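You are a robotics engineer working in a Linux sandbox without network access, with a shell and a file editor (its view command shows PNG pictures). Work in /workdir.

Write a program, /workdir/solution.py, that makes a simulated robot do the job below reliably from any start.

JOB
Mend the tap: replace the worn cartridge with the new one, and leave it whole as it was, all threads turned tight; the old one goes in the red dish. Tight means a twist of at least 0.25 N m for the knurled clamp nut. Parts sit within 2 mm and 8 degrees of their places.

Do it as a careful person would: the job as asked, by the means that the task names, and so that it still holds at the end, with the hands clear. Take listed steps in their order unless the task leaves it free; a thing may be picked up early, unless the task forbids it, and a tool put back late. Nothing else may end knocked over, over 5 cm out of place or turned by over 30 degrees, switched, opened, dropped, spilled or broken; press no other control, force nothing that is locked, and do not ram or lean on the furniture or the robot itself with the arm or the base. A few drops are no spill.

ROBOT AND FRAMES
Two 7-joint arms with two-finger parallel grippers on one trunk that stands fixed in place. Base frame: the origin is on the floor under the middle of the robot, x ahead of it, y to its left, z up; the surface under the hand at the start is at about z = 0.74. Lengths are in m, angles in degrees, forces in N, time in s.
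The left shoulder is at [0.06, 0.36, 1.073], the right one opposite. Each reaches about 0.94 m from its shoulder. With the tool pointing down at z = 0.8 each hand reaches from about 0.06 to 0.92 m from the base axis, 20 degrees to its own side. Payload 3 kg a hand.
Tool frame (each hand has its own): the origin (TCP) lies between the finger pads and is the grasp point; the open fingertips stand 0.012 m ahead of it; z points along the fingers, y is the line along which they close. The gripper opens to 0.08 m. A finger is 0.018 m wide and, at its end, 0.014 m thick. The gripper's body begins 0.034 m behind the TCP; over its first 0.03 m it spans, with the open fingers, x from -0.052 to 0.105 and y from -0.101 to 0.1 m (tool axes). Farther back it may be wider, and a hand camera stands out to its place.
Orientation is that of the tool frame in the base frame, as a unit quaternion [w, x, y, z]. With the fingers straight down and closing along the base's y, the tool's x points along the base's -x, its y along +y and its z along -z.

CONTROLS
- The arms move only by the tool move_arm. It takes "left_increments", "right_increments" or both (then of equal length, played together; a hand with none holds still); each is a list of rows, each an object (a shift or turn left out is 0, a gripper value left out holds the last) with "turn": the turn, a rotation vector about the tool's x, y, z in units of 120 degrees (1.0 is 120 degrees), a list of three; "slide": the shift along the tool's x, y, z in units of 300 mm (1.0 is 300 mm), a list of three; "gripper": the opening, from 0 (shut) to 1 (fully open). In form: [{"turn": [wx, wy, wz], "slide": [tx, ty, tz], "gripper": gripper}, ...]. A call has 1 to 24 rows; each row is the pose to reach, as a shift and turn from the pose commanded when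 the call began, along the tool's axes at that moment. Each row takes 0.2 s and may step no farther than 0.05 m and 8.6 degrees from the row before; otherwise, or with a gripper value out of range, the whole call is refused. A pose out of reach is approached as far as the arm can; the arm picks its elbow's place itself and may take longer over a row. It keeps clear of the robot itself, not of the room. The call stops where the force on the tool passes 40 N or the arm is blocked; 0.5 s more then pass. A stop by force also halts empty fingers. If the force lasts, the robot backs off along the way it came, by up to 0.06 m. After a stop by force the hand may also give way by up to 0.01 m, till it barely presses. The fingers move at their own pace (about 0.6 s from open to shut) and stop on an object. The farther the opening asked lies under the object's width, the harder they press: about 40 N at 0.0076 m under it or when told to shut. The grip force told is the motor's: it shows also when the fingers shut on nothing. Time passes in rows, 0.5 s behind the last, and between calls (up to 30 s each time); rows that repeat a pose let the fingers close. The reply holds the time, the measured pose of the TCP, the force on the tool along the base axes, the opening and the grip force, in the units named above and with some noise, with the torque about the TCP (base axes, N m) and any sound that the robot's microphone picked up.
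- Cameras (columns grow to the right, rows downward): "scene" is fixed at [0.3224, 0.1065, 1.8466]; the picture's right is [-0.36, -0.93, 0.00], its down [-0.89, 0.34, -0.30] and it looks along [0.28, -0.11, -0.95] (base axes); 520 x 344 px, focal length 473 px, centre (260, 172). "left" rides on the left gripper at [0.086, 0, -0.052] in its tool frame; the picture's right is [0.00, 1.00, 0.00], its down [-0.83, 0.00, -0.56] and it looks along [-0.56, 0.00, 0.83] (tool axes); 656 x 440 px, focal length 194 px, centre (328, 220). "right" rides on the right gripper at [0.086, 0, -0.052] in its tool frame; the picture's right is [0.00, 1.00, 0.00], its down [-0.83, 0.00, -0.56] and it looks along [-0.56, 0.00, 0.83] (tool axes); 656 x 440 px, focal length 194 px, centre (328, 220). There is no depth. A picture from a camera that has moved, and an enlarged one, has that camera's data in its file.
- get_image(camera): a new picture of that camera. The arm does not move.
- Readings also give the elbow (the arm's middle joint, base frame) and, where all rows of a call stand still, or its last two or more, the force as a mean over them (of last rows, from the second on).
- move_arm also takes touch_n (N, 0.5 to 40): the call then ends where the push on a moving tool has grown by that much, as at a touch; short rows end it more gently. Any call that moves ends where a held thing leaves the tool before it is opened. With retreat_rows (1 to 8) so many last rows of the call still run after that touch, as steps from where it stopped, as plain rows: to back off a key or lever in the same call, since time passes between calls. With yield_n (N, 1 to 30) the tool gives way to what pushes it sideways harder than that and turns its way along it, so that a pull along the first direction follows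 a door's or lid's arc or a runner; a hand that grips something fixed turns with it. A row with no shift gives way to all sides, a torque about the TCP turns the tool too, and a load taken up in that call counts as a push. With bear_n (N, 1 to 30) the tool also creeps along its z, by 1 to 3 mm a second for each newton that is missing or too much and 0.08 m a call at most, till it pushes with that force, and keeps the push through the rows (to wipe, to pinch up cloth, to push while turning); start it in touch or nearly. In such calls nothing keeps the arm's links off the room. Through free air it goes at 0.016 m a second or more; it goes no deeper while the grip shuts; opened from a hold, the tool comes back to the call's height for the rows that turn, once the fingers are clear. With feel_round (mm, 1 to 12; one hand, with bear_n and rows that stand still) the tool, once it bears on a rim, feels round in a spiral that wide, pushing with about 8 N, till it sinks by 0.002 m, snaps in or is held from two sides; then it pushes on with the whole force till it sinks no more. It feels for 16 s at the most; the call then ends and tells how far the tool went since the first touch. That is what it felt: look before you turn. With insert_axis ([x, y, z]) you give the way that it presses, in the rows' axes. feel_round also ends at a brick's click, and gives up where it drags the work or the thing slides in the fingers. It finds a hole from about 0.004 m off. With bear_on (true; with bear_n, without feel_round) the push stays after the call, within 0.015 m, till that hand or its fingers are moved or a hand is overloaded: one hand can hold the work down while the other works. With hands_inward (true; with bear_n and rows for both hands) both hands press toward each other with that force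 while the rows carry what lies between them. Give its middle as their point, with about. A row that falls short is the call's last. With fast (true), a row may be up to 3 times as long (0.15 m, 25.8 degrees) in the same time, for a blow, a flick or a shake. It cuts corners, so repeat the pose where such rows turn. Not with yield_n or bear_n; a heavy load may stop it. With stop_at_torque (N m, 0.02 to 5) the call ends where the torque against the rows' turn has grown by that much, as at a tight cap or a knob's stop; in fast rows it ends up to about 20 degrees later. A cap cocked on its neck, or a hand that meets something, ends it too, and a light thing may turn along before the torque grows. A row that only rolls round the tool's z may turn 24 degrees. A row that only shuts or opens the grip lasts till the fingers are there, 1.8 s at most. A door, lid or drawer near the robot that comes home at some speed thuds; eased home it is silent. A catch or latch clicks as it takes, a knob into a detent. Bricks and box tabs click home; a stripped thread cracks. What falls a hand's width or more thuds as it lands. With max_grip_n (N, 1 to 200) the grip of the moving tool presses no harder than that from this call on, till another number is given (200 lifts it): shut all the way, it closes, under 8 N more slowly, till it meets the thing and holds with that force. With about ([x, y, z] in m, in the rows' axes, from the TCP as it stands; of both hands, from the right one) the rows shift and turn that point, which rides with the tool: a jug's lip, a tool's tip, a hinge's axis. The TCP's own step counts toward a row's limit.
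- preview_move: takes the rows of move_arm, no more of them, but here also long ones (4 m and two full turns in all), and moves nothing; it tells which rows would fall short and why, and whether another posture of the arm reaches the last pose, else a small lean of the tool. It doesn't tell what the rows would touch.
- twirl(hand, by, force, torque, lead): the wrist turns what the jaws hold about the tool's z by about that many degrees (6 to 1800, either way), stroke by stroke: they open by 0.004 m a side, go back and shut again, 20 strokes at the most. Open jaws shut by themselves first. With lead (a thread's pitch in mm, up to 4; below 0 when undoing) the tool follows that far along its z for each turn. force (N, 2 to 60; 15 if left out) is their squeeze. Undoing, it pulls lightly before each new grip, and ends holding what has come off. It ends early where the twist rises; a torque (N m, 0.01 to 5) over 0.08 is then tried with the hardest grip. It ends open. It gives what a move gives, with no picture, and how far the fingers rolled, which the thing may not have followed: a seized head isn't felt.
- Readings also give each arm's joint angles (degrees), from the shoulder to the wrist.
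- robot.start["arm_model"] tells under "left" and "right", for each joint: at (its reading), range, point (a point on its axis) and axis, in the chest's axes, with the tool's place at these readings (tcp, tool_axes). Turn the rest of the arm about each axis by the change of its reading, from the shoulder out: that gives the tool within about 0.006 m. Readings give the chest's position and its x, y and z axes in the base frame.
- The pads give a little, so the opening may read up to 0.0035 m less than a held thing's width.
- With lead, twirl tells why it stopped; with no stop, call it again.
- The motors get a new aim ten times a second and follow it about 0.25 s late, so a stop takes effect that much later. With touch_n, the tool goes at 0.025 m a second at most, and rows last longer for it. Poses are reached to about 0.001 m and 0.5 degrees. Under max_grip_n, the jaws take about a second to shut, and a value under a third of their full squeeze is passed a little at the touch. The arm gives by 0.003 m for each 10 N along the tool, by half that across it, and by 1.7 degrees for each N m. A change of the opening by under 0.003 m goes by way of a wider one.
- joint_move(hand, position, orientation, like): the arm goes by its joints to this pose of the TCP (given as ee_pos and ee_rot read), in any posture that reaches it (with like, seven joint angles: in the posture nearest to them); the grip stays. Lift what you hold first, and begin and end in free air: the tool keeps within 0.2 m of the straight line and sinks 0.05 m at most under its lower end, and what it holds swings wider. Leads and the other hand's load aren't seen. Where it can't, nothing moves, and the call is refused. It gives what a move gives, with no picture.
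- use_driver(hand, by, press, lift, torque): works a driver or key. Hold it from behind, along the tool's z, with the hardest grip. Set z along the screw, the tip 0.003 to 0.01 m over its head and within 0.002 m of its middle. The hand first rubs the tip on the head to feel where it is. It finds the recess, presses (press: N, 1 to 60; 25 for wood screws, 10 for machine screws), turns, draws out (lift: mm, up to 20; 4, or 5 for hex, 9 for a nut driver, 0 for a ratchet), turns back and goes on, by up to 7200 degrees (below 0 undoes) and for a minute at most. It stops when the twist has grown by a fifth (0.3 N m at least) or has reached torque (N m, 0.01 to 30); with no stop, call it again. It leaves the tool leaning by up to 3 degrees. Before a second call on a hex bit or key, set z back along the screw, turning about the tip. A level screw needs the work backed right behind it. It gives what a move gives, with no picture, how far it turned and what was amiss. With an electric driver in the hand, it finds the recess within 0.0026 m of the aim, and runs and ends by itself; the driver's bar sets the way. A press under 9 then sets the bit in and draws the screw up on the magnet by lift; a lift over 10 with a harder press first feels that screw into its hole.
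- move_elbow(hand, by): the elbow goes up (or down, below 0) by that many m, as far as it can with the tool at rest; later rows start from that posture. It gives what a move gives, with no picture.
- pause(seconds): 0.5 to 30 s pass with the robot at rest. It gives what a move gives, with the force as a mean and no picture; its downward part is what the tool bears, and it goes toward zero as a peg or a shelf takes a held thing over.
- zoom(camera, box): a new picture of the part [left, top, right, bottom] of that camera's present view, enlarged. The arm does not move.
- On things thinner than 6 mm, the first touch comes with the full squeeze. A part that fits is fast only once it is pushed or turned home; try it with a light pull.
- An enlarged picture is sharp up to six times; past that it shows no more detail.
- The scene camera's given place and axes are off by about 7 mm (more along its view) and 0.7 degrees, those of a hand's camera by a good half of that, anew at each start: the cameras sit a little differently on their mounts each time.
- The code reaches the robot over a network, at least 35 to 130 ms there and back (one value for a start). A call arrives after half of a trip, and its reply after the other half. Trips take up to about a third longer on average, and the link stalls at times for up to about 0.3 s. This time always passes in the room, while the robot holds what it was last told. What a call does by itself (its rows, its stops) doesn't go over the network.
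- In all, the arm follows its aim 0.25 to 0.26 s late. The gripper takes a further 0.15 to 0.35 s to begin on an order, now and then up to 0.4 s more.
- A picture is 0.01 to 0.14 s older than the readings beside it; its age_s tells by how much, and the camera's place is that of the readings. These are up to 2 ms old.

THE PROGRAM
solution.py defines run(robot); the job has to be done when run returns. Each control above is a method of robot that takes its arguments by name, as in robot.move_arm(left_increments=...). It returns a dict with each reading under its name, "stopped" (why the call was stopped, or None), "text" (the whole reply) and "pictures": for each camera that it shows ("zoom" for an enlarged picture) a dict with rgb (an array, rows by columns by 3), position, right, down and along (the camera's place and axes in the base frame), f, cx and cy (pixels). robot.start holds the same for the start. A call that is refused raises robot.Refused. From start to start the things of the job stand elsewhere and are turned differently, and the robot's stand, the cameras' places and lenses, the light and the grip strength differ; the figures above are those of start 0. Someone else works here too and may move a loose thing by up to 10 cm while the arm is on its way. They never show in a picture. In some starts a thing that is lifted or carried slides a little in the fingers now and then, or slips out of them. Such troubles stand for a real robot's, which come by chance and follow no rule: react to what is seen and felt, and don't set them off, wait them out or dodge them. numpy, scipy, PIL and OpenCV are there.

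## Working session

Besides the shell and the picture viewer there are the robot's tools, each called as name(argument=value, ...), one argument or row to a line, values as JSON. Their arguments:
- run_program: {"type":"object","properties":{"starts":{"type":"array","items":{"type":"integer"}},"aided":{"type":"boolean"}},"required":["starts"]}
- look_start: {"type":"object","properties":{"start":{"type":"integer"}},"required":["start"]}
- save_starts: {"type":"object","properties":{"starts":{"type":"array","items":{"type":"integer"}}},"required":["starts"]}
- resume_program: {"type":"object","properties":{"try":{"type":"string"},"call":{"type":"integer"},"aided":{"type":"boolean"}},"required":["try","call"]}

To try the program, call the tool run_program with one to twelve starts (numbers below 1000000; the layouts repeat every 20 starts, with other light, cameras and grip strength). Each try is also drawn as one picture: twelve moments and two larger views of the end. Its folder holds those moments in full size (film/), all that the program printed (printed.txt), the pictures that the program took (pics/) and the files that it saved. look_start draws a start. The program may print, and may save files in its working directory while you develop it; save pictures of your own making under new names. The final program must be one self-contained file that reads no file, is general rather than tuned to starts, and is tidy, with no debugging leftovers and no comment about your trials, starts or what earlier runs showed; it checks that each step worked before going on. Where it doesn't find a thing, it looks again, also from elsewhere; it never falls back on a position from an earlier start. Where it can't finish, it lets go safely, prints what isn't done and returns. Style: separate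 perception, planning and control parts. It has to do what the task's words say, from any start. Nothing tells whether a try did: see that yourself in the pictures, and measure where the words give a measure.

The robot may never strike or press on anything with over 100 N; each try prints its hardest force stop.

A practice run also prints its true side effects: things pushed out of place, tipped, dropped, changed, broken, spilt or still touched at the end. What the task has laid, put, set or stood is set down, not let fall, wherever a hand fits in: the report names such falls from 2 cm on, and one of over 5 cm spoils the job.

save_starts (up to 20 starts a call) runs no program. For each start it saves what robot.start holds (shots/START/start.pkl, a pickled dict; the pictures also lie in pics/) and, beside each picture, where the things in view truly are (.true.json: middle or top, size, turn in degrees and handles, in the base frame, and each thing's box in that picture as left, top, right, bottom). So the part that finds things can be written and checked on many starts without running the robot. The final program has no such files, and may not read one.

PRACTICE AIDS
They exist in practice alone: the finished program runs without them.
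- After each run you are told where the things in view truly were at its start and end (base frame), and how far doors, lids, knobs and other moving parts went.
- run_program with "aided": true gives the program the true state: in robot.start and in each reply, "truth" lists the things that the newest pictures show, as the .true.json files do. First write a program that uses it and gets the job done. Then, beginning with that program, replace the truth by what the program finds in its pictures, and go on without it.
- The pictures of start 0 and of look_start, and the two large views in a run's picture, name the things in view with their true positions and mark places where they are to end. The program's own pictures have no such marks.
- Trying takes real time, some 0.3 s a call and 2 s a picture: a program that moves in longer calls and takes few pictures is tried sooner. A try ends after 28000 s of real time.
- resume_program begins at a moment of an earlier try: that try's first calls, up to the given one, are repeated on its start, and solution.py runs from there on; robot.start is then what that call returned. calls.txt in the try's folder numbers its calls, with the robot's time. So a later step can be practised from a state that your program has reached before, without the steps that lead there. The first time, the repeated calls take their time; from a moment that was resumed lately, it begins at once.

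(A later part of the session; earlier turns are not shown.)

```bash
cd /workdir && wc -l src/*.py dev/tail.py && cat src/a_geometry.py src/b_models.py
```

```text
  112 src/a_geometry.py
  211 src/b_models.py
  294 src/c_perception.py
  149 src/d_scene.py
  267 src/e_planning.py
  173 src/f_control.py
  325 src/g_job.py
   63 dev/tail.py
 1594 total
"""Mend the mixer tap: change the worn cartridge for the new one and fit all parts again.

Geometry and models say what the things are like, perception finds them in pictures,
planning chooses hands, grips and places, control moves the arms, and the job ties them together.
"""
import copy
import functools
import itertools
from dataclasses import dataclass

import cv2
import numpy as np
from scipy import ndimage
from scipy.optimize import least_squares
from scipy.spatial import ConvexHull, cKDTree
from scipy.spatial.transform import Rotation

# ======================================================================================
# Geometry: poses are 4 x 4 matrices, lengths are in m and angles in degrees
# ======================================================================================

MM = 0.001
UP = np.array([0.0, 0.0, 1.0])


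class Trouble(Exception):
    """A step did not work; the text says what is amiss."""


def wrap(angle, period=360):
    return (angle + period / 2) % period - period / 2


def heading(yaw):
    return np.array([np.cos(np.radians(yaw)), np.sin(np.radians(yaw)), 0.0])


def frame(position=(0, 0, 0), yaw=0.0, pitch=0.0, roll=0.0):
    pose = np.eye(4)
    pose[:3, :3] = Rotation.from_euler("ZYX", [yaw, pitch, roll], degrees=True).as_matrix()
    pose[:3, 3] = position
    return pose


def inverse(pose):
    result = np.eye(4)
    result[:3, :3] = pose[:3, :3].T
    result[:3, 3] = -pose[:3, :3].T @ pose[:3, 3]
    return result


def apply(pose, points):
    return np.asarray(points) @ pose[:3, :3].T + pose[:3, 3]


def nudged(pose, step):
    """The pose shifted by step[:3] and turned about its origin by step[3:], in the outer axes."""
    result = pose.copy()
    result[:3, :3] = Rotation.from_rotvec(step[3:], degrees=True).as_matrix() @ pose[:3, :3]
    result[:3, 3] += step[:3]
    return result


def difference(pose, origin):
    """The step that nudges origin onto pose."""
    turn = Rotation.from_matrix(pose[:3, :3] @ origin[:3, :3].T).as_rotvec(degrees=True)
    return np.r_[pose[:3, 3] - origin[:3, 3], turn]


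def shifted(pose, shift):
    return frame(shift) @ pose


def swung(pose, point, turn):
    """The pose turned about a point by a rotation vector."""
    return shifted(nudged(frame(), [0, 0, 0, *turn]) @ shifted(pose, np.negative(point)), point)


def yaw_of(pose):
    return np.degrees(np.arctan2(pose[1, 0], pose[0, 0]))


def tilt_of(pose):
    return np.degrees(np.arccos(np.clip(pose[2, 2], -1, 1)))


def flat_distance(a, b):
    return np.linalg.norm(np.asarray(a)[..., :2] - np.asarray(b)[..., :2], axis=-1)


def tool_pose(position, yaw, lean=(0, 0)):
    """A hand that points down with this yaw and then leans by a level rotation vector."""
    return nudged(frame(position, yaw, pitch=180), [0, 0, 0, *lean, 0])


def tool_angles(pose):
    """The yaw and the lean that tool_pose would need."""
    axis = np.cross(-UP, pose[:3, 2])
    sine = np.linalg.norm(axis)
    lean = axis / max(sine, 1e-9) * np.degrees(np.arctan2(sine, -pose[2, 2]))
    return yaw_of(nudged(pose, [0, 0, 0, *-lean]) @ frame(pitch=180)), lean[:2]


def at_height(pose, height):
    return shifted(pose, (height - pose[2, 3]) * UP)


def backed(pose, distance):
    """The hand drawn back along its fingers."""
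    return pose @ frame(-distance * UP)


# ======================================================================================
# Models: the shapes of the things, as unions of convex solids
# ======================================================================================


class Solid:
    """A convex piece of a model, given by its corners in mm.

    weight tells how much its edges count, and flat that it is a plain surface on which things may lie."""

    def __init__(self, corners, weight=1.0, flat=False):
        self.hull, self.weight, self.flat = ConvexHull(np.asarray(corners, float) * MM), weight, flat
        self.planes = np.unique(self.hull.equations.round(6), axis=0)

    def edges(self):
        """Each edge as its two ends, the normals of the faces that meet in it, and its weight."""
        normals = self.hull.equations[:, :3]
        for i, (corners, neighbours) in enumerate(zip(self.hull.simplices, self.hull.neighbors)):
            for k, j in enumerate(neighbours):
                if j > i and normals[i] @ normals[j] < 0.9999:
                    yield (*self.hull.points[np.delete(corners, k)], normals[i], normals[j], self.weight)

    def distance(self, points):
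        return (points @ self.planes[:, :3].T + self.planes[:, 3]).max(axis=-1)

    def hides(self, points, eye):
        planes = self.planes
        here = points @ planes[:, :3].T + planes[:, 3] + 0.15 * MM
        there = planes[:, :3] @ eye + planes[:, 3] + 0.15 * MM
        crossing = here / (here - there + 1e-12)
        enter = np.where(here > 0, np.where(there > 0, 2, crossing), 0).max(axis=-1)
        leave = np.where((there > 0) & (here <= 0), crossing, 1).min(axis=-1)
        return enter < leave


class Shell:
    """The outer form of a hollow piece: it shows the edges of a solid, but hides and blocks nothing."""

    def __init__(self, corners, weight=1.0):
        self.edges, self.weight = Solid(corners, weight).edges, weight


class Loop:
    """A closed line on a level face that looks up (side 1) or down: a mark or the rim of a hole."""

    def __init__(self, corners, side=1, weight=1.0):
        self.corners, self.normal, self.weight = np.asarray(corners, float) * MM, side * UP, weight

    def edges(self):
        for a, b in zip(self.corners, np.roll(self.corners, 1, axis=0)):
            yield a, b, self.normal, self.normal, self.weight


def ring(radius, z, at=(0, 0), sides=48, phase=0):
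    angles = np.radians(phase + np.arange(sides) * 360 / sides)
    return np.c_[at[0] + radius * np.cos(angles), at[1] + radius * np.sin(angles), np.full(sides, z)]


def turned(*profile, weight=1.0, **form):
    """A solid about the z axis from (radius, height) pairs."""
    return Solid(np.vstack([ring(radius, z, **form) for radius, z in profile]), weight)


def block(xs, ys, zs, **kind):
    return Solid(list(itertools.product(xs, ys, zs)), **kind)


def rounded(xs, ys, zs, radius):
    """The corners of a box with rounded edges."""
    ball = np.vstack([ring(np.cos(a), np.sin(a), sides=16) for a in np.radians(np.arange(-90, 91, 22.5))])
    inner = itertools.product(*((low + radius, high - radius) for low, high in (xs, ys, zs)))
    return np.unique(np.vstack([corner + radius * ball for corner in inner]).round(4), axis=0)


def slanted(corners, height, pitch):
    return apply(frame((0, 0, height), pitch=pitch), corners)


class Model:
    """What shows of a thing: the creases and outlines of its solids, and the loops on them."""

    def __init__(self, *pieces, spacing=1.5 * MM):
        self.pieces = pieces
        self.solids = [piece for piece in pieces if isinstance(piece, Solid)]
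        self.corners = np.vstack([solid.hull.points for solid in self.solids])
        self.middle, self.size = (self.corners.min(axis=0) + self.corners.max(axis=0)) / 2, np.ptp(self.corners, axis=0)
        rows = [np.zeros((0, 15))]
        for a, b, one, other, weight in (edge for piece in pieces if piece.weight for edge in piece.edges()):
            length = np.linalg.norm(b - a)
            count = max(1, round(length / spacing))
            sharp = not 0.86 < one @ other < 0.99995
            rest = np.r_[(b - a) / length, one, other, sharp, length / count, weight]
            rows.append(np.c_[a + np.outer((np.arange(count) + 0.5) / count, b - a), np.tile(rest, (count, 1))])
        rows = np.vstack(rows)
        self.points, self.tangents, self.one, self.other = np.split(rows[:, :12], 4, axis=1)
        self.sharp, self.lengths, self.weights = rows[:, 12] > 0, rows[:, 13], rows[:, 14]

    def skin(self):
        """Points about 5 mm apart along the edges."""
        return self.points[np.unique((self.points / (5 * MM)).round(), axis=0, return_index=True)[1]]

    def distance(self, points):
        return np.min([solid.distance(points) for solid in self.solids], axis=0)

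    def hides(self, points, eye):
        return np.any([solid.hides(points, eye) for solid in self.solids if solid.distance(eye) > 0], axis=0)

    def visible(self, eye):
        """The indices of the edge points that are seen from the eye."""
        rays = eye - self.points
        one, other = (self.one * rays).sum(axis=1) > 0, (self.other * rays).sum(axis=1) > 0
        chosen = np.flatnonzero(np.where(self.sharp, one | other, one != other))
        return chosen[~self.hides(self.points[chosen], eye)]


def pan(length, width, depth):
    """An open flat container with round corners: its outer form, a floor and four walls."""
    x, y = length / 2, width / 2
    form = [ring(radius, z, at=(sx * (x - 12), sy * (y - 12)), sides=24)
            for radius, z in ((11, 0), (12, depth - 1), (11.2, depth)) for sx in (-1, 1) for sy in (-1, 1)]
    walls = [((8 - x, x - 8), (s * (y - 4), s * (y - 1.5))) for s in (-1, 1)]
    walls += [((s * (x - 4), s * (x - 1.5)), (8 - y, y - 8)) for s in (-1, 1)]
    return Model(Shell(np.vstack(form)), block((5 - x, x - 5), (5 - y, y - 5), (0, 4), weight=0, flat=True),
                 *(block(xs, ys, (0, depth - 0.5), weight=0) for xs, ys in walls), spacing=3 * MM)


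@functools.cache
def gripper(opening_mm):
    """The hand in the tool frame: pads, fingers, rail, wrist and camera."""
    h = opening_mm / 2
    pads = [(h, 12), (h + 10, 12), (h, -10), (h + 16, -10)]
    links = [(h + 5, -10), (h + 16, -10), (h + 16, -34), (h + 28, -34)]
    fingers = [Solid([(x, side * y, z) for x in (-half, half) for y, z in outline])
               for outline, half in ((pads, 9.5), (links, 11)) for side in (-1, 1)]
    rail = Solid([(s * x, y, z) for s in (-1, 1) for y in (-102, 102) for x, z in ((20, -34), (32, -70), (32, -110))])
    wrist = turned((53, -60), (56, -300), sides=8)
    return Model(*fingers, rail, wrist, block((62, 107), (-20, 20), (-78, -34)), spacing=5 * MM)


@dataclass(frozen=True, eq=False)
class Thing:
    name: str
    model: Model
    period: float  # the turn after which it looks the same; 0 if it is round
    tint: tuple | None  # its colour as against the table's wood, if it has one of its own


@dataclass(frozen=True, eq=False)
class Part(Thing):
    width: float  # across the place where it is gripped
    grip: float  # the height of that place over its foot
    seat: float  # the height of its foot on the tap, over the table
    draw: float  # how far it rises till it is free of the tap
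    falls: tuple  # pitch and roll of the ways it can lie, besides upright
    spots: tuple  # where to take it when it has fallen: a point, the width there, the way across (None if round)


TAP = Thing("tap", Model(
    Solid(rounded((-65, 105), (-55, 55), (0, 18.3), 4.5), flat=True),
    *(turned((4.75, 17), (4.75, 22), at=(x, y), sides=6, phase=30, weight=3) for x in (-45, 45) for y in (-40, 40)),
    turned((35.9, 17), (35.9, 19.5), (31, 25.5), weight=0.5),
    turned((28, 25), (28, 107)),
    turned((20.5, 106), (20.5, 117), weight=0.5),
    Solid(slanted(np.vstack([ring(11.4, z, sides=24) for z in (15, 119)]), 59, 79.5), weight=0.5),
), period=360, tint=(-0.24, -0.36))
DISH = Thing("red dish", pan(120, 120, 22), period=90, tint=(0.48, -0.22))
TRAY = Thing("tray", pan(240, 170, 12), period=180, tint=(-0.14, -0.25))
CARTRIDGE = Model(
    turned((17.5, 0), (17.5, 38), (16.5, 39)),
    turned((12.5, 38), (12.5, 50), (11.4, 51)),
    block((-4.9, 4.9), (-4.9, 4.9), (50, 72.5)),
    *(Loop([(s * x, y, 39) for x, y in ((12.8, -1.5), (17.5, -1.5), (17.5, 1.5), (12.8, 1.5))], weight=3)
      for s in (-1, 1)))
WORN, NEW = (Part(name, CARTRIDGE, period=180, tint=tint, width=0.024, grip=0.052, seat=0.080, draw=0.043,
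                  falls=((0, 90), (45, 90)), spots=(((0, 0, 0.017), 0.035, None),))
             for name, tint in (("worn cartridge", None), ("new cartridge", (-0.32, -0.58))))
NUT = Part("clamp nut", Model(
    turned((24.5, 0), (24.5, 13), (23.6, 14)),
    Loop(ring(13.1, 14)), Loop(ring(21, 0), side=-1),
), period=0, tint=(0.05, 0.32), width=0.048, grip=0.0145, seat=0.108, draw=0.05,
    falls=((0, 180), (0, 90)), spots=(((0, 0, 0.007), 0.048, None),))
DOME = Part("dome cover", Model(
    turned((28, 0), (28, 16.2), (26.8, 20.6), (23, 24), (13.8, 25.9)),
    Loop(ring(13.5, 25.9)), Loop(ring(26, 0), side=-1),
), period=0, tint=None, width=0.055, grip=0.015, seat=0.107, draw=0.05,
    falls=((0, 180), (0, 90)), spots=(((0, 0, 0.008), 0.055, None),))
LEVER = Part("lever", Model(
    turned((20.9, 0), (20.9, 21.4), (15, 27.2)),
    Solid(slanted(rounded((12, 89.5), (-10, 10), (-4.6, 0), 2.2), 21.9, -8), weight=0.5),
    *(Loop(ring(2.75, 27.2, at=(0, y), sides=24), weight=3) for y in (-5, 5)),
), period=360, tint=None, width=0.042, grip=0.017, seat=0.134, draw=0.025,
    falls=((-3, 180), (7, 90), (7, -90)),
    spots=(((0, 0, 0.009), 0.042, None), ((0.07, 0, 0.0295), 0.0046, (-0.139, 0, 0.99))))


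def grounded(model, pose):
    """The pose shifted so that the model rests on the plane z = 0, with its middle over the origin."""
    corners = apply(pose, model.corners)
    low, high = corners.min(axis=0), corners.max(axis=0)
    return shifted(pose, -np.r_[(low + high)[:2] / 2, low[2]])


def resting_poses(thing, fallen):
    """The ways in which a thing can stand, or lie if it has fallen."""
    for pitch, roll in [(0, 0), *(thing.falls if fallen else ())]:
        period = 360 if abs(roll) == 90 else thing.period
        for yaw in np.arange(0, period or 1, 10):
            yield grounded(thing.model, frame(yaw=yaw, pitch=pitch, roll=roll))
```

```bash
cd /workdir && cat src/c_perception.py src/d_scene.py
```

```text
# ======================================================================================
# Perception: fitting the models to the edges in pictures
# ======================================================================================

MOUNT = frame((0.0864, 0, -0.0525), pitch=-34.2) @ frame(yaw=90)
WOOD = np.array([0.19, 0.30])
HIDDEN = 0.2
FAINT, CLEAR = 0.19, 0.3


class View:
    """A picture of a hand's camera, with the oriented edges and the colours found in it."""

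    DIRECTIONS = 12

    def __init__(self, picture, tool, mount, opening):
        self.rgb = np.asarray(picture["rgb"], np.float32)
        self.f, self.centre = picture["f"], np.array([picture["cx"], picture["cy"]]) - 0.5
        self.size = np.array(self.rgb.shape[1::-1])
        self.tool, self.mount, self.hand = tool, mount, gripper(round(opening / MM))
        self._maps = {}

    @property
    def eye(self):
        return apply(self.tool, self.mount[:3, 3])

    def project(self, points):
        local = apply(inverse(self.tool @ self.mount), points)
        return self.centre + self.f * local[..., :2] / np.maximum(local[..., 2:], 1e-3)

    def inside(self, pixels, border=3):
        return ((pixels > border) & (pixels < self.size - 1 - border)).all(axis=-1)

    def screened(self, points, others=()):
        hidden = np.zeros(points.shape[:-1], bool)
        for model, pose in [(self.hand, self.tool), *others]:
            back = inverse(pose)
            hidden |= model.hides(apply(back, points), apply(back, self.eye))
        return hidden

    def pixels_per_metre(self, point):
        return self.f / max(apply(inverse(self.tool @ self.mount), point)[2], 0.02)

    def edges(self):
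        """The picture's sharp edges: a search tree of their places, their normals' angles, their weights."""
        image = cv2.GaussianBlur(np.sqrt(self.rgb + 10), (0, 0), 1.0)
        image += image - image.mean(axis=2, keepdims=True)
        gx, gy = (cv2.Sobel(image, -1, *order, scale=1 / 8) for order in ((1, 0), (0, 1)))
        xx, xy, yy = ((a * b).sum(axis=2) for a, b in ((gx, gx), (gx, gy), (gy, gy)))
        angle = 0.5 * np.arctan2(cv2.GaussianBlur(2 * xy, (0, 0), 1.2), cv2.GaussianBlur(xx - yy, (0, 0), 1.2))
        c, s = np.cos(angle), np.sin(angle)
        strength = np.sqrt(np.maximum(xx * c * c + 2 * xy * c * s + yy * s * s, 0))
        v, u = np.indices(angle.shape, np.float32)
        far, before, after, beyond = (
            cv2.remap(strength, u + k * c, v + k * s, cv2.INTER_LINEAR, borderMode=cv2.BORDER_REPLICATE)
            for k in (-3, -1, 1, 3))
        sharpness = strength - np.minimum(far, beyond)
        peak = (strength >= before) & (strength > after) & (sharpness > max(0.04, 1.5 * np.median(strength)))
        offset = 0.5 * (after - before)[peak] / (2 * strength - before - after)[peak]
        places = np.c_[u[peak] + offset * c[peak], v[peak] + offset * s[peak]]
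        return cKDTree(places), angle[peak], 1 / (1 + (0.17 / sharpness[peak]) ** 2)

    def evidence(self, pixels, angles, slack):
        """How much more edge there is at these pixels in these directions than in others, within slack pixels."""
        if slack not in self._maps:
            (_, normals, weights), (v, u) = self.edges, self.edge_pixels
            maps = np.zeros((self.DIRECTIONS, self.size[1] + 2, self.size[0] + 2), np.float32)
            disc = cv2.getStructuringElement(cv2.MORPH_ELLIPSE, (2 * slack + 1,) * 2)
            for k, layer in enumerate(maps):
                layer[v + 1, u + 1] = weights * np.cos(normals - k * np.pi / self.DIRECTIONS) ** 16
                layer[:] = cv2.GaussianBlur(cv2.dilate(layer, disc), (0, 0), 0.3 + 0.5 * slack)
            maps -= maps.mean(axis=0)
            maps[:, [0, -1]] = maps[:, :, [0, -1]] = 0
            self._maps[slack] = maps
        u, v = np.moveaxis(np.clip(pixels + 1.5, 0, self.size + 1).astype(int), -1, 0)
        direction = np.round(angles * self.DIRECTIONS / np.pi).astype(int) % self.DIRECTIONS
        return self._maps[slack][direction, v, u]

    def sample(self, image, points):
        """The image's values where the points show; not a number outside it."""
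        pixels = self.project(points)
        u, v = np.moveaxis(np.clip(pixels + 0.5, 0, self.size - 1).astype(int), -1, 0)
        return np.where(self.inside(pixels), image[v, u], np.nan)

    def colours(self):
        """Each pixel's tint (log ratios of red to green and green to blue) and lightness, as against the wood."""
        logs = np.log(cv2.GaussianBlur(self.rgb, (0, 0), 1.2) + 12)
        tints, lightness = -np.diff(logs, axis=2), logs.mean(axis=2)
        wood = WOOD
        for _ in range(4):
            apart = np.linalg.norm(tints - wood, axis=2)
            near = apart < apart.min() + 0.08
            wood = np.median(tints[near], axis=0)
        return tints - wood, lightness - np.median(lightness[near])

    def apart_from(self, others, clutter=()):
        """The same view without the edges that the hand, these things and these points account for."""
        covered = np.zeros(self.rgb.shape[:2], np.uint8)
        for pixel in self.project(clutter).clip(-2e4, 2e4).round().astype(int) if len(clutter) else ():
            cv2.circle(covered, tuple(map(int, pixel)), 4, 1, cv2.FILLED)
        for model, pose in [(self.hand, self.tool), *others]:
            margin = round(1.5 + 2 * MM * self.pixels_per_metre(pose[:3, 3]))
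            eye, mask = apply(inverse(pose), self.eye), np.zeros_like(covered)
            for solid in model.solids:
                pixels = self.project(apply(pose, solid.hull.points))
                if not solid.flat and solid.distance(eye) > 0:
                    cv2.fillConvexPoly(mask, cv2.convexHull(pixels.clip(-2e4, 2e4).round().astype(np.int32)), 1)
            for pixel in Outline(self, model, pose).pixels.round().astype(int):
                cv2.circle(mask, tuple(map(int, pixel)), 1, 1, cv2.FILLED)
            covered |= cv2.dilate(mask, cv2.getStructuringElement(cv2.MORPH_ELLIPSE, (2 * margin + 1,) * 2))
        tree, angles, weights = self.edges
        rest = copy.copy(self)
        rest.edges, rest._maps = (tree, angles, weights * (1 - covered[self.edge_pixels])), {}
        return rest

    @property
    def edge_pixels(self):
        return tuple(np.clip(self.edges[0].data.round().astype(int), 0, self.size - 1).T[::-1])

    def likeness(self, tint):
        """How much each pixel suggests a thing of that tint; without one, any thing with sharp edges."""
        if tint is None:
            image = np.zeros(self.rgb.shape[:2], np.float32)
            image[self.edge_pixels] = self.edges[2] ** 2
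            return cv2.GaussianBlur(image, (0, 0), 2)
        tints, lightness = self.colours
        depth = tints @ tint / np.dot(tint, tint)
        aside = np.linalg.norm(tints - depth[..., None] * tint, axis=2) / np.linalg.norm(tint)
        misfit = 0.5 * (aside / 0.25) ** 2 + np.maximum(depth - 1.2, 0) + np.maximum(lightness, 0) / 0.08
        return np.clip(2.2 * depth - 1.2, 0, 1) * np.exp(-misfit)

    def table_wood(self):
        """The largest stretch of wood-coloured pixels that no step in lightness cuts."""
        tints, lightness = self.colours
        along = WOOD / np.linalg.norm(WOOD)
        depth, hue = tints @ along, tints @ [along[1], -along[0]]
        smooth = ndimage.gaussian_gradient_magnitude(lightness, 1) < 0.025
        wooden = (depth > -0.11) & (depth < 0.2) & (abs(hue) < 0.055)
        labels, _ = ndimage.label(ndimage.binary_erosion(wooden & smooth))
        largest = labels == np.bincount(labels[labels > 0], minlength=2).argmax()
        return ndimage.binary_dilation(largest, iterations=4, mask=wooden)


class Outline:
    """The edges of a model that a view would show if the model stood at this pose.

    Its length counts a little of what is hidden too, so that a sliver of a thing never makes a good fit."""

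    def __init__(self, view, model, pose, others=()):
        chosen = model.visible(apply(inverse(pose), view.eye))
        points = apply(pose, model.points[chosen])
        pixels = view.project(points)
        along = view.project(points + model.tangents[chosen] @ pose[:3, :3].T * model.lengths[chosen, None]) - pixels
        weights = np.linalg.norm(along, axis=1) * model.weights[chosen]
        shown = view.inside(pixels) & ~view.screened(points, others)
        self.view, self.local, self.pixels = view, model.points[chosen[shown]], pixels[shown]
        self.weights, self.length = weights[shown], weights @ np.where(shown, 1, HIDDEN) + 40
        self.angles = np.arctan2(along[shown, 0], -along[shown, 1])
        self.normals = np.c_[np.cos(self.angles), np.sin(self.angles)]

    def thinned(self, count):
        """Keep so many points, evenly spread by weight."""
        if len(self.weights) > count:
            running = np.cumsum(self.weights)
            chosen = np.searchsorted(running, (np.arange(count) + 0.5) * running[-1] / count)
            self.local, self.pixels, self.angles = self.local[chosen], self.pixels[chosen], self.angles[chosen]
            self.weights = np.full(count, running[-1] / count)
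        return self

    def support(self, pixels=None, slack=1):
        found = self.view.evidence(self.pixels if pixels is None else pixels, self.angles, slack)
        return found @ self.weights

    def match(self, spread):
        """Pair each point with the like-directed edges about spread pixels round it."""
        tree, angles, weights = self.view.edges
        _, near = tree.query(self.pixels, k=min(int(6 + 6 * spread), tree.n))
        gaps = tree.data[near] - self.pixels[:, None]
        pull = weights[near] * np.cos(angles[near] - self.angles[:, None]) ** 16
        pull *= np.exp(-0.5 * (gaps ** 2).sum(axis=2) / spread ** 2)
        share = pull ** 2 + 1e-12
        self.targets = self.pixels + (gaps * share[..., None]).sum(axis=1) / share.sum(axis=1)[:, None]
        self.trust = np.sqrt(pull.max(axis=1) * self.weights / 12) / spread

    def errors(self, pose):
        return ((self.view.project(apply(pose, self.local)) - self.targets) * self.normals).sum(axis=1) * self.trust


@dataclass
class Sighting:
    pose: np.ndarray
    score: float


def score(views, model, pose, others=()):
    outlines = [Outline(view, model, pose, others) for view in views]
    return sum(o.support() for o in outlines) / sum(o.length for o in outlines)


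def refine(views, model, guess, freedom, others=(), spreads=(3, 2, 1.5, 1, 1), anchor=None):
    """Draw the model onto the edges nearby; freedom tells how far it may shift and turn from the anchor."""
    pose, freedom = guess, np.asarray(freedom, float)
    anchor = guess if anchor is None else anchor
    free = np.flatnonzero(freedom)
    steps = np.diag(freedom)[free]
    for spread in spreads:
        outlines = [o for o in (Outline(view, model, pose, others) for view in views) if len(o.pixels)]
        if not outlines:
            break
        for outline in outlines:
            outline.match(spread)

        def errors(trial):
            return np.concatenate([*(o.errors(trial) for o in outlines), difference(trial, anchor)[free] / freedom[free]])

        now = errors(pose)
        slopes = np.array([(errors(nudged(pose, step * 0.01)) - now) / 0.01 for step in steps]).T
        pose = nudged(pose, np.linalg.lstsq(slopes, -now, rcond=None)[0] @ steps)
    return Sighting(pose, score(views, model, pose, others))


def scan(views, model, guesses, reach, others=(), slack=3, keep=4):
    """Slide each guess over a grid within reach (x, y, z); the best few distinct poses."""
    found = []
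    for guess in guesses:
        step = 1.2 * slack / max(view.pixels_per_metre(guess[:3, 3]) for view in views)
        axes = [np.arange(-int(r / step), int(r / step) + 1) * step for r in reach]
        shifts = np.stack(np.meshgrid(*axes, indexing="ij"), axis=-1)
        total, length = np.zeros(shifts.shape[:3]), 0
        for view in views:
            outline = Outline(view, model, guess, others).thinned(160)
            total += outline.support(view.project(apply(guess, outline.local) + shifts[..., None, :]), slack)
            length += outline.length
        peaks = total >= ndimage.maximum_filter(total, 3)
        found += [(value / length, guess, shift) for value, shift in zip(total[peaks], shifts[peaks])]
    found.sort(key=lambda entry: -entry[0])
    return [shifted(guess, shift) for _, guess, shift in found[:keep]]


def locate(views, model, guesses, reach, freedom, others=(), slack=3, keep=4):
    poses = scan(views, model, guesses, reach, others, slack, keep)
    return max((refine(views, model, pose, freedom, others) for pose in poses), key=lambda seen: seen.score)


def fit_held(view, part, hold):
    """Where a part sits in the fingers, in the tool frame.

    One view tells depth poorly, so a tilt or a shift across the fingers is believed only if it fits clearly better."""
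    view = copy.copy(view)
    view.tool = np.eye(4)
    guesses = [nudged(hold, [0, 0, 3 * MM, 0, 0, spin]) for spin in ((-10, -5, 0, 5, 10) if part.period else (0,))]
    spin = 6 if part.period else 1
    straight = locate([view], part.model, guesses, (0, 0, 9 * MM), (0, 0.4 * MM, 5 * MM, 0.7, 0, spin), keep=5)
    askew = locate([view], part.model, guesses, (4 * MM, 0, 9 * MM), (2 * MM, 0.4 * MM, 5 * MM, 0.7, 3, spin), keep=5)
    return askew if askew.score > straight.score + 0.035 else straight


def calibrate(views, guess, loaded):
    """How the camera truly sits on its hand, from views of the tap and the (model, height) pairs on it.

    Returns the mount and the tap's sighting."""
    def load(pose):
        return [(model, shifted(pose, height * UP)) for model, height in loaded]

    turns = [nudged(guess, [0, 0, 0, 0, 0, yaw]) for yaw in (-3, 0, 3)]
    sightings = [locate([view], TAP.model, turns, (0.016, 0.016, 0.01), (0.01, 0.01, 0.01, 1, 1, 3)) for view in views]
    starts = [(view, seen.pose) for view, seen in zip(views, sightings) if seen.score > FAINT]
    if len(starts) < 3:
        raise Trouble("the tap is not seen from enough sides")
    scales = np.array([6 * MM] * 3 + [0.6] * 3 + [0.02, 0.02, 3 * MM, 5])

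    def settle(x):
        for view in views:
            view.mount = nudged(MOUNT, (x * scales)[:6])
        return nudged(guess, np.insert((x * scales)[6:], 3, [0, 0]))

    def errors(x):
        pose = settle(x)
        return np.concatenate([*(outline.errors(pose) for outline in outlines), x])

    solution = np.zeros(len(scales))
    for spread in (1, 3, 2, 1.2, 1):
        outlines = [Outline(view, TAP.model, pose, load(pose)) for view, pose in starts]
        for outline in outlines:
            outline.match(spread)
        solution = least_squares(errors, solution, loss="soft_l1").x
        tap = settle(solution)
        starts = [(view, tap) for view in views]
    return views[0].mount, Sighting(tap, score(views, TAP.model, tap, load(tap)))


# ======================================================================================
# Perception: what is known of the things on the table
# ======================================================================================

CELL = 0.01
CELLS = np.stack(np.meshgrid(np.arange(0.25, 1.15, CELL), np.arange(-0.8, 0.8, CELL), indexing="ij"), axis=-1)
SEATED = 1.5 * MM


def cells_at(height):
    return np.dstack([CELLS, np.full(CELLS.shape[:2], height)])


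def cell_of(points):
    return np.clip(np.round((points[..., :2] - CELLS[0, 0]) / CELL), 0, np.array(CELLS.shape[:2]) - 1).astype(int)


class Scene:
    """The last seen poses of the things, the parts that sit on the tap, and the rest of the table."""

    def __init__(self):
        self.height, self.walls = 0.74, (-0.5, 0.5)
        self.loose, self.mounted = {}, [WORN, NUT, DOME, LEVER]
        self.top = np.ones(CELLS.shape[:2], bool)
        self.bare = self.top.copy()
        self.clutter = np.zeros((0, 3))

    def seat(self, part):
        return shifted(self.loose[TAP], part.seat * UP)

    def pose(self, thing):
        return self.seat(thing) if thing in self.mounted else self.loose.get(thing)

    def forget(self, thing):
        self.loose.pop(thing, None)
        self.mounted = [part for part in self.mounted if part is not thing]

    def note(self, thing, pose):
        """Keep the pose, or that the thing is a part that sits on its seat."""
        self.forget(thing)
        if isinstance(thing, Part) and TAP in self.loose:
            offset = difference(pose, self.seat(thing))
            in_line = not thing.period or abs(wrap(offset[5], thing.period)) < 6
            if np.linalg.norm(offset[:3]) < 4 * MM and offset[2] < SEATED and tilt_of(pose) < 2.5 and in_line:
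                self.mounted.append(thing)
                return
        self.loose[thing] = pose

    def others(self, *left_out):
        things = [*self.loose, *(self.mounted if TAP in self.loose else ())]
        return [(thing.model, self.pose(thing)) for thing in things if thing not in left_out]

    def obstacles(self, *left_out):
        """Points on all that stands on the table."""
        return np.vstack([self.clutter, *(apply(pose, model.skin) for model, pose in self.others(*left_out))])

    def floor(self, point):
        """The height of what a thing would rest on at this point: the table, a pan or the tap's plate."""
        for thing, rise in ((TAP, 0.018), (DISH, 0.004), (TRAY, 0.004)):
            probe = [*point[:2], self.height + rise / 2]
            if thing in self.loose and thing.model.distance(apply(inverse(self.loose[thing]), probe)) < 0:
                return self.height + rise
        return self.height

    def on_tap(self, part):
        offset = self.pose(part)[:3, 3] - self.loose[TAP][:3, 3]
        return np.hypot(*offset[:2]) < 0.03 and offset[2] > 0.07

    def in_dish(self, part):
        corners = apply(inverse(self.loose[DISH]) @ self.pose(part), part.model.corners)
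        return np.abs(corners[:, :2]).max() < DISH.model.size[0] / 2 and corners[:, 2].min() < 0.01

    def outline_table(self, views):
        """Find where the table's wood shows, how far the table extends, and the walls at its ends."""
        cells = cells_at(self.height)
        wood = np.array([view.sample(view.table_wood, cells) == 1 for view in views])
        lit = np.array([view.sample(view.colours[1], cells) > -0.17 for view in views])
        rich = np.array([view.sample(view.colours[0].sum(axis=2), cells) > -0.07 for view in views])
        sure = ndimage.binary_opening((wood & lit & rich).any(axis=0), iterations=2)
        if sure.sum() * CELL ** 2 < 0.1:
            raise Trouble("the table is not seen")
        outline = cv2.convexHull(np.argwhere(sure.T).astype(np.int32))
        self.top = cv2.fillConvexPoly(np.zeros(sure.shape, np.uint8), outline, 1) > 0
        self.bare = wood.any(axis=0) & self.top
        depths = self.top.sum(axis=0)
        self.walls = CELLS[0, depths > depths.max() / 2, 1][[0, -1]]

    def carve_clutter(self, views):
        """Whatever else stands on the table reaches at most as high as no view shows wood behind it."""
        levels = np.stack([cells_at(self.height + rise) for rise in np.arange(0, 0.28, CELL)], axis=2)
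        wood, strange = np.zeros(levels.shape[:3], bool), np.zeros(levels.shape[:2], bool)
        for view in views:
            seen = view.sample(view.table_wood, levels)
            known = view.screened(cells_at(self.height + 2 * MM), self.others())
            wood |= seen == 1
            strange |= (seen[..., 0] == 0) & ~ndimage.binary_dilation(known, iterations=2)
        strange &= ndimage.binary_erosion(self.top, iterations=3) & ~wood[..., 0]
        standing = ndimage.binary_opening(strange, np.ones((4, 4)))
        self.clutter = levels[np.logical_and.accumulate(~wood, axis=2) & standing[..., None]]

    def hints(self, view, thing, tint, area):
        """The places in the area where the picture suggests the thing, the likeliest first."""
        points, known = cells_at(self.height + 0.015), self.others(thing)
        likeness = view.likeness(tint) if tint else view.apart_from(known, self.clutter).likeness(None)
        open_to_view = area & ndimage.binary_erosion(self.top) & ~view.screened(points, known)
        interest = np.nan_to_num(view.sample(likeness, points)) * open_to_view
        interest[tuple(cell_of(self.clutter).T)] = 0
        size = thing.model.size[:2].min()
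        interest = ndimage.gaussian_filter(interest, size / 3 / CELL)
        while interest.max() > 0.002:
            place = CELLS[np.unravel_index(interest.argmax(), interest.shape)]
            interest[np.abs(CELLS - place).max(axis=2) < 0.04 + size / 3] = 0
            yield np.r_[place, self.floor(place)]

    def fit_around(self, view, thing, place, reach, fallen):
        """The best fit of the thing as it might rest near the place."""
        others = self.others(thing)
        view = view.apart_from(others)
        guesses = [shifted(rest, place) for rest in resting_poses(thing, fallen)]
        freedom = (0.01, 0.01, 0, 0, 0, 6 if thing.period or fallen else 0)
        seen = locate([view], thing.model, guesses, (reach, reach, 0), freedom, others, slack=4, keep=6)
        step = self.floor(apply(seen.pose, thing.model.middle)) - place[2]
        if step:
            ray = seen.pose[:3, 3] - view.eye
            seen = refine([view], thing.model, shifted(seen.pose, ray * step / ray[2]), freedom, others)
        return seen

    def fit_again(self, views, thing, pose, load=()):
        """The fit of the thing close to this pose. A standing cartridge looks much alike after any turn."""
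        turns = range(0, 180, 10) if thing.model is CARTRIDGE and tilt_of(pose) < 10 else (-7, 0, 7)
        guesses = [nudged(pose, [0, 0, 0, 0, 0, turn]) for turn in turns]
        others = [*self.others(thing), *load]
        return locate(views, thing.model, guesses, (0.012, 0.012, 0), (4 * MM, 4 * MM, 0, 0, 0, 5), others, keep=6)

    def fit_on_tap(self, views, part, turns):
        """The fit of the part on its seat or stuck above it, turned by one of the turns."""
        guesses = [nudged(self.seat(part), [0, 0, part.draw / 2, 0, 0, turn]) for turn in turns]
        freedom = (0.8 * MM, 0.8 * MM, 5 * MM, 1, 1, 5 if part.period else 0)
        return locate(views, part.model, guesses, (MM, MM, part.draw / 2 + 3 * MM), freedom, self.others(part))

    def fit_askew(self, views, part, seen):
        """The sighting, or a tilted or raised pose near it if that fits the views clearly better."""
        tilts = [0 * UP, *(angle * heading(way) for angle in (14, 28) for way in range(0, 360, 45))]
        guesses = [swung(seen.pose, apply(seen.pose, part.model.middle), tilt) for tilt in tilts]
        freedom = (5 * MM, 5 * MM, 5 * MM, 8, 8, 8)
        askew = locate(views, part.model, guesses, (0.014,) * 3, freedom, self.others(part), slack=6, keep=6)
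        return askew if askew.score > seen.score + 0.04 else seen
```

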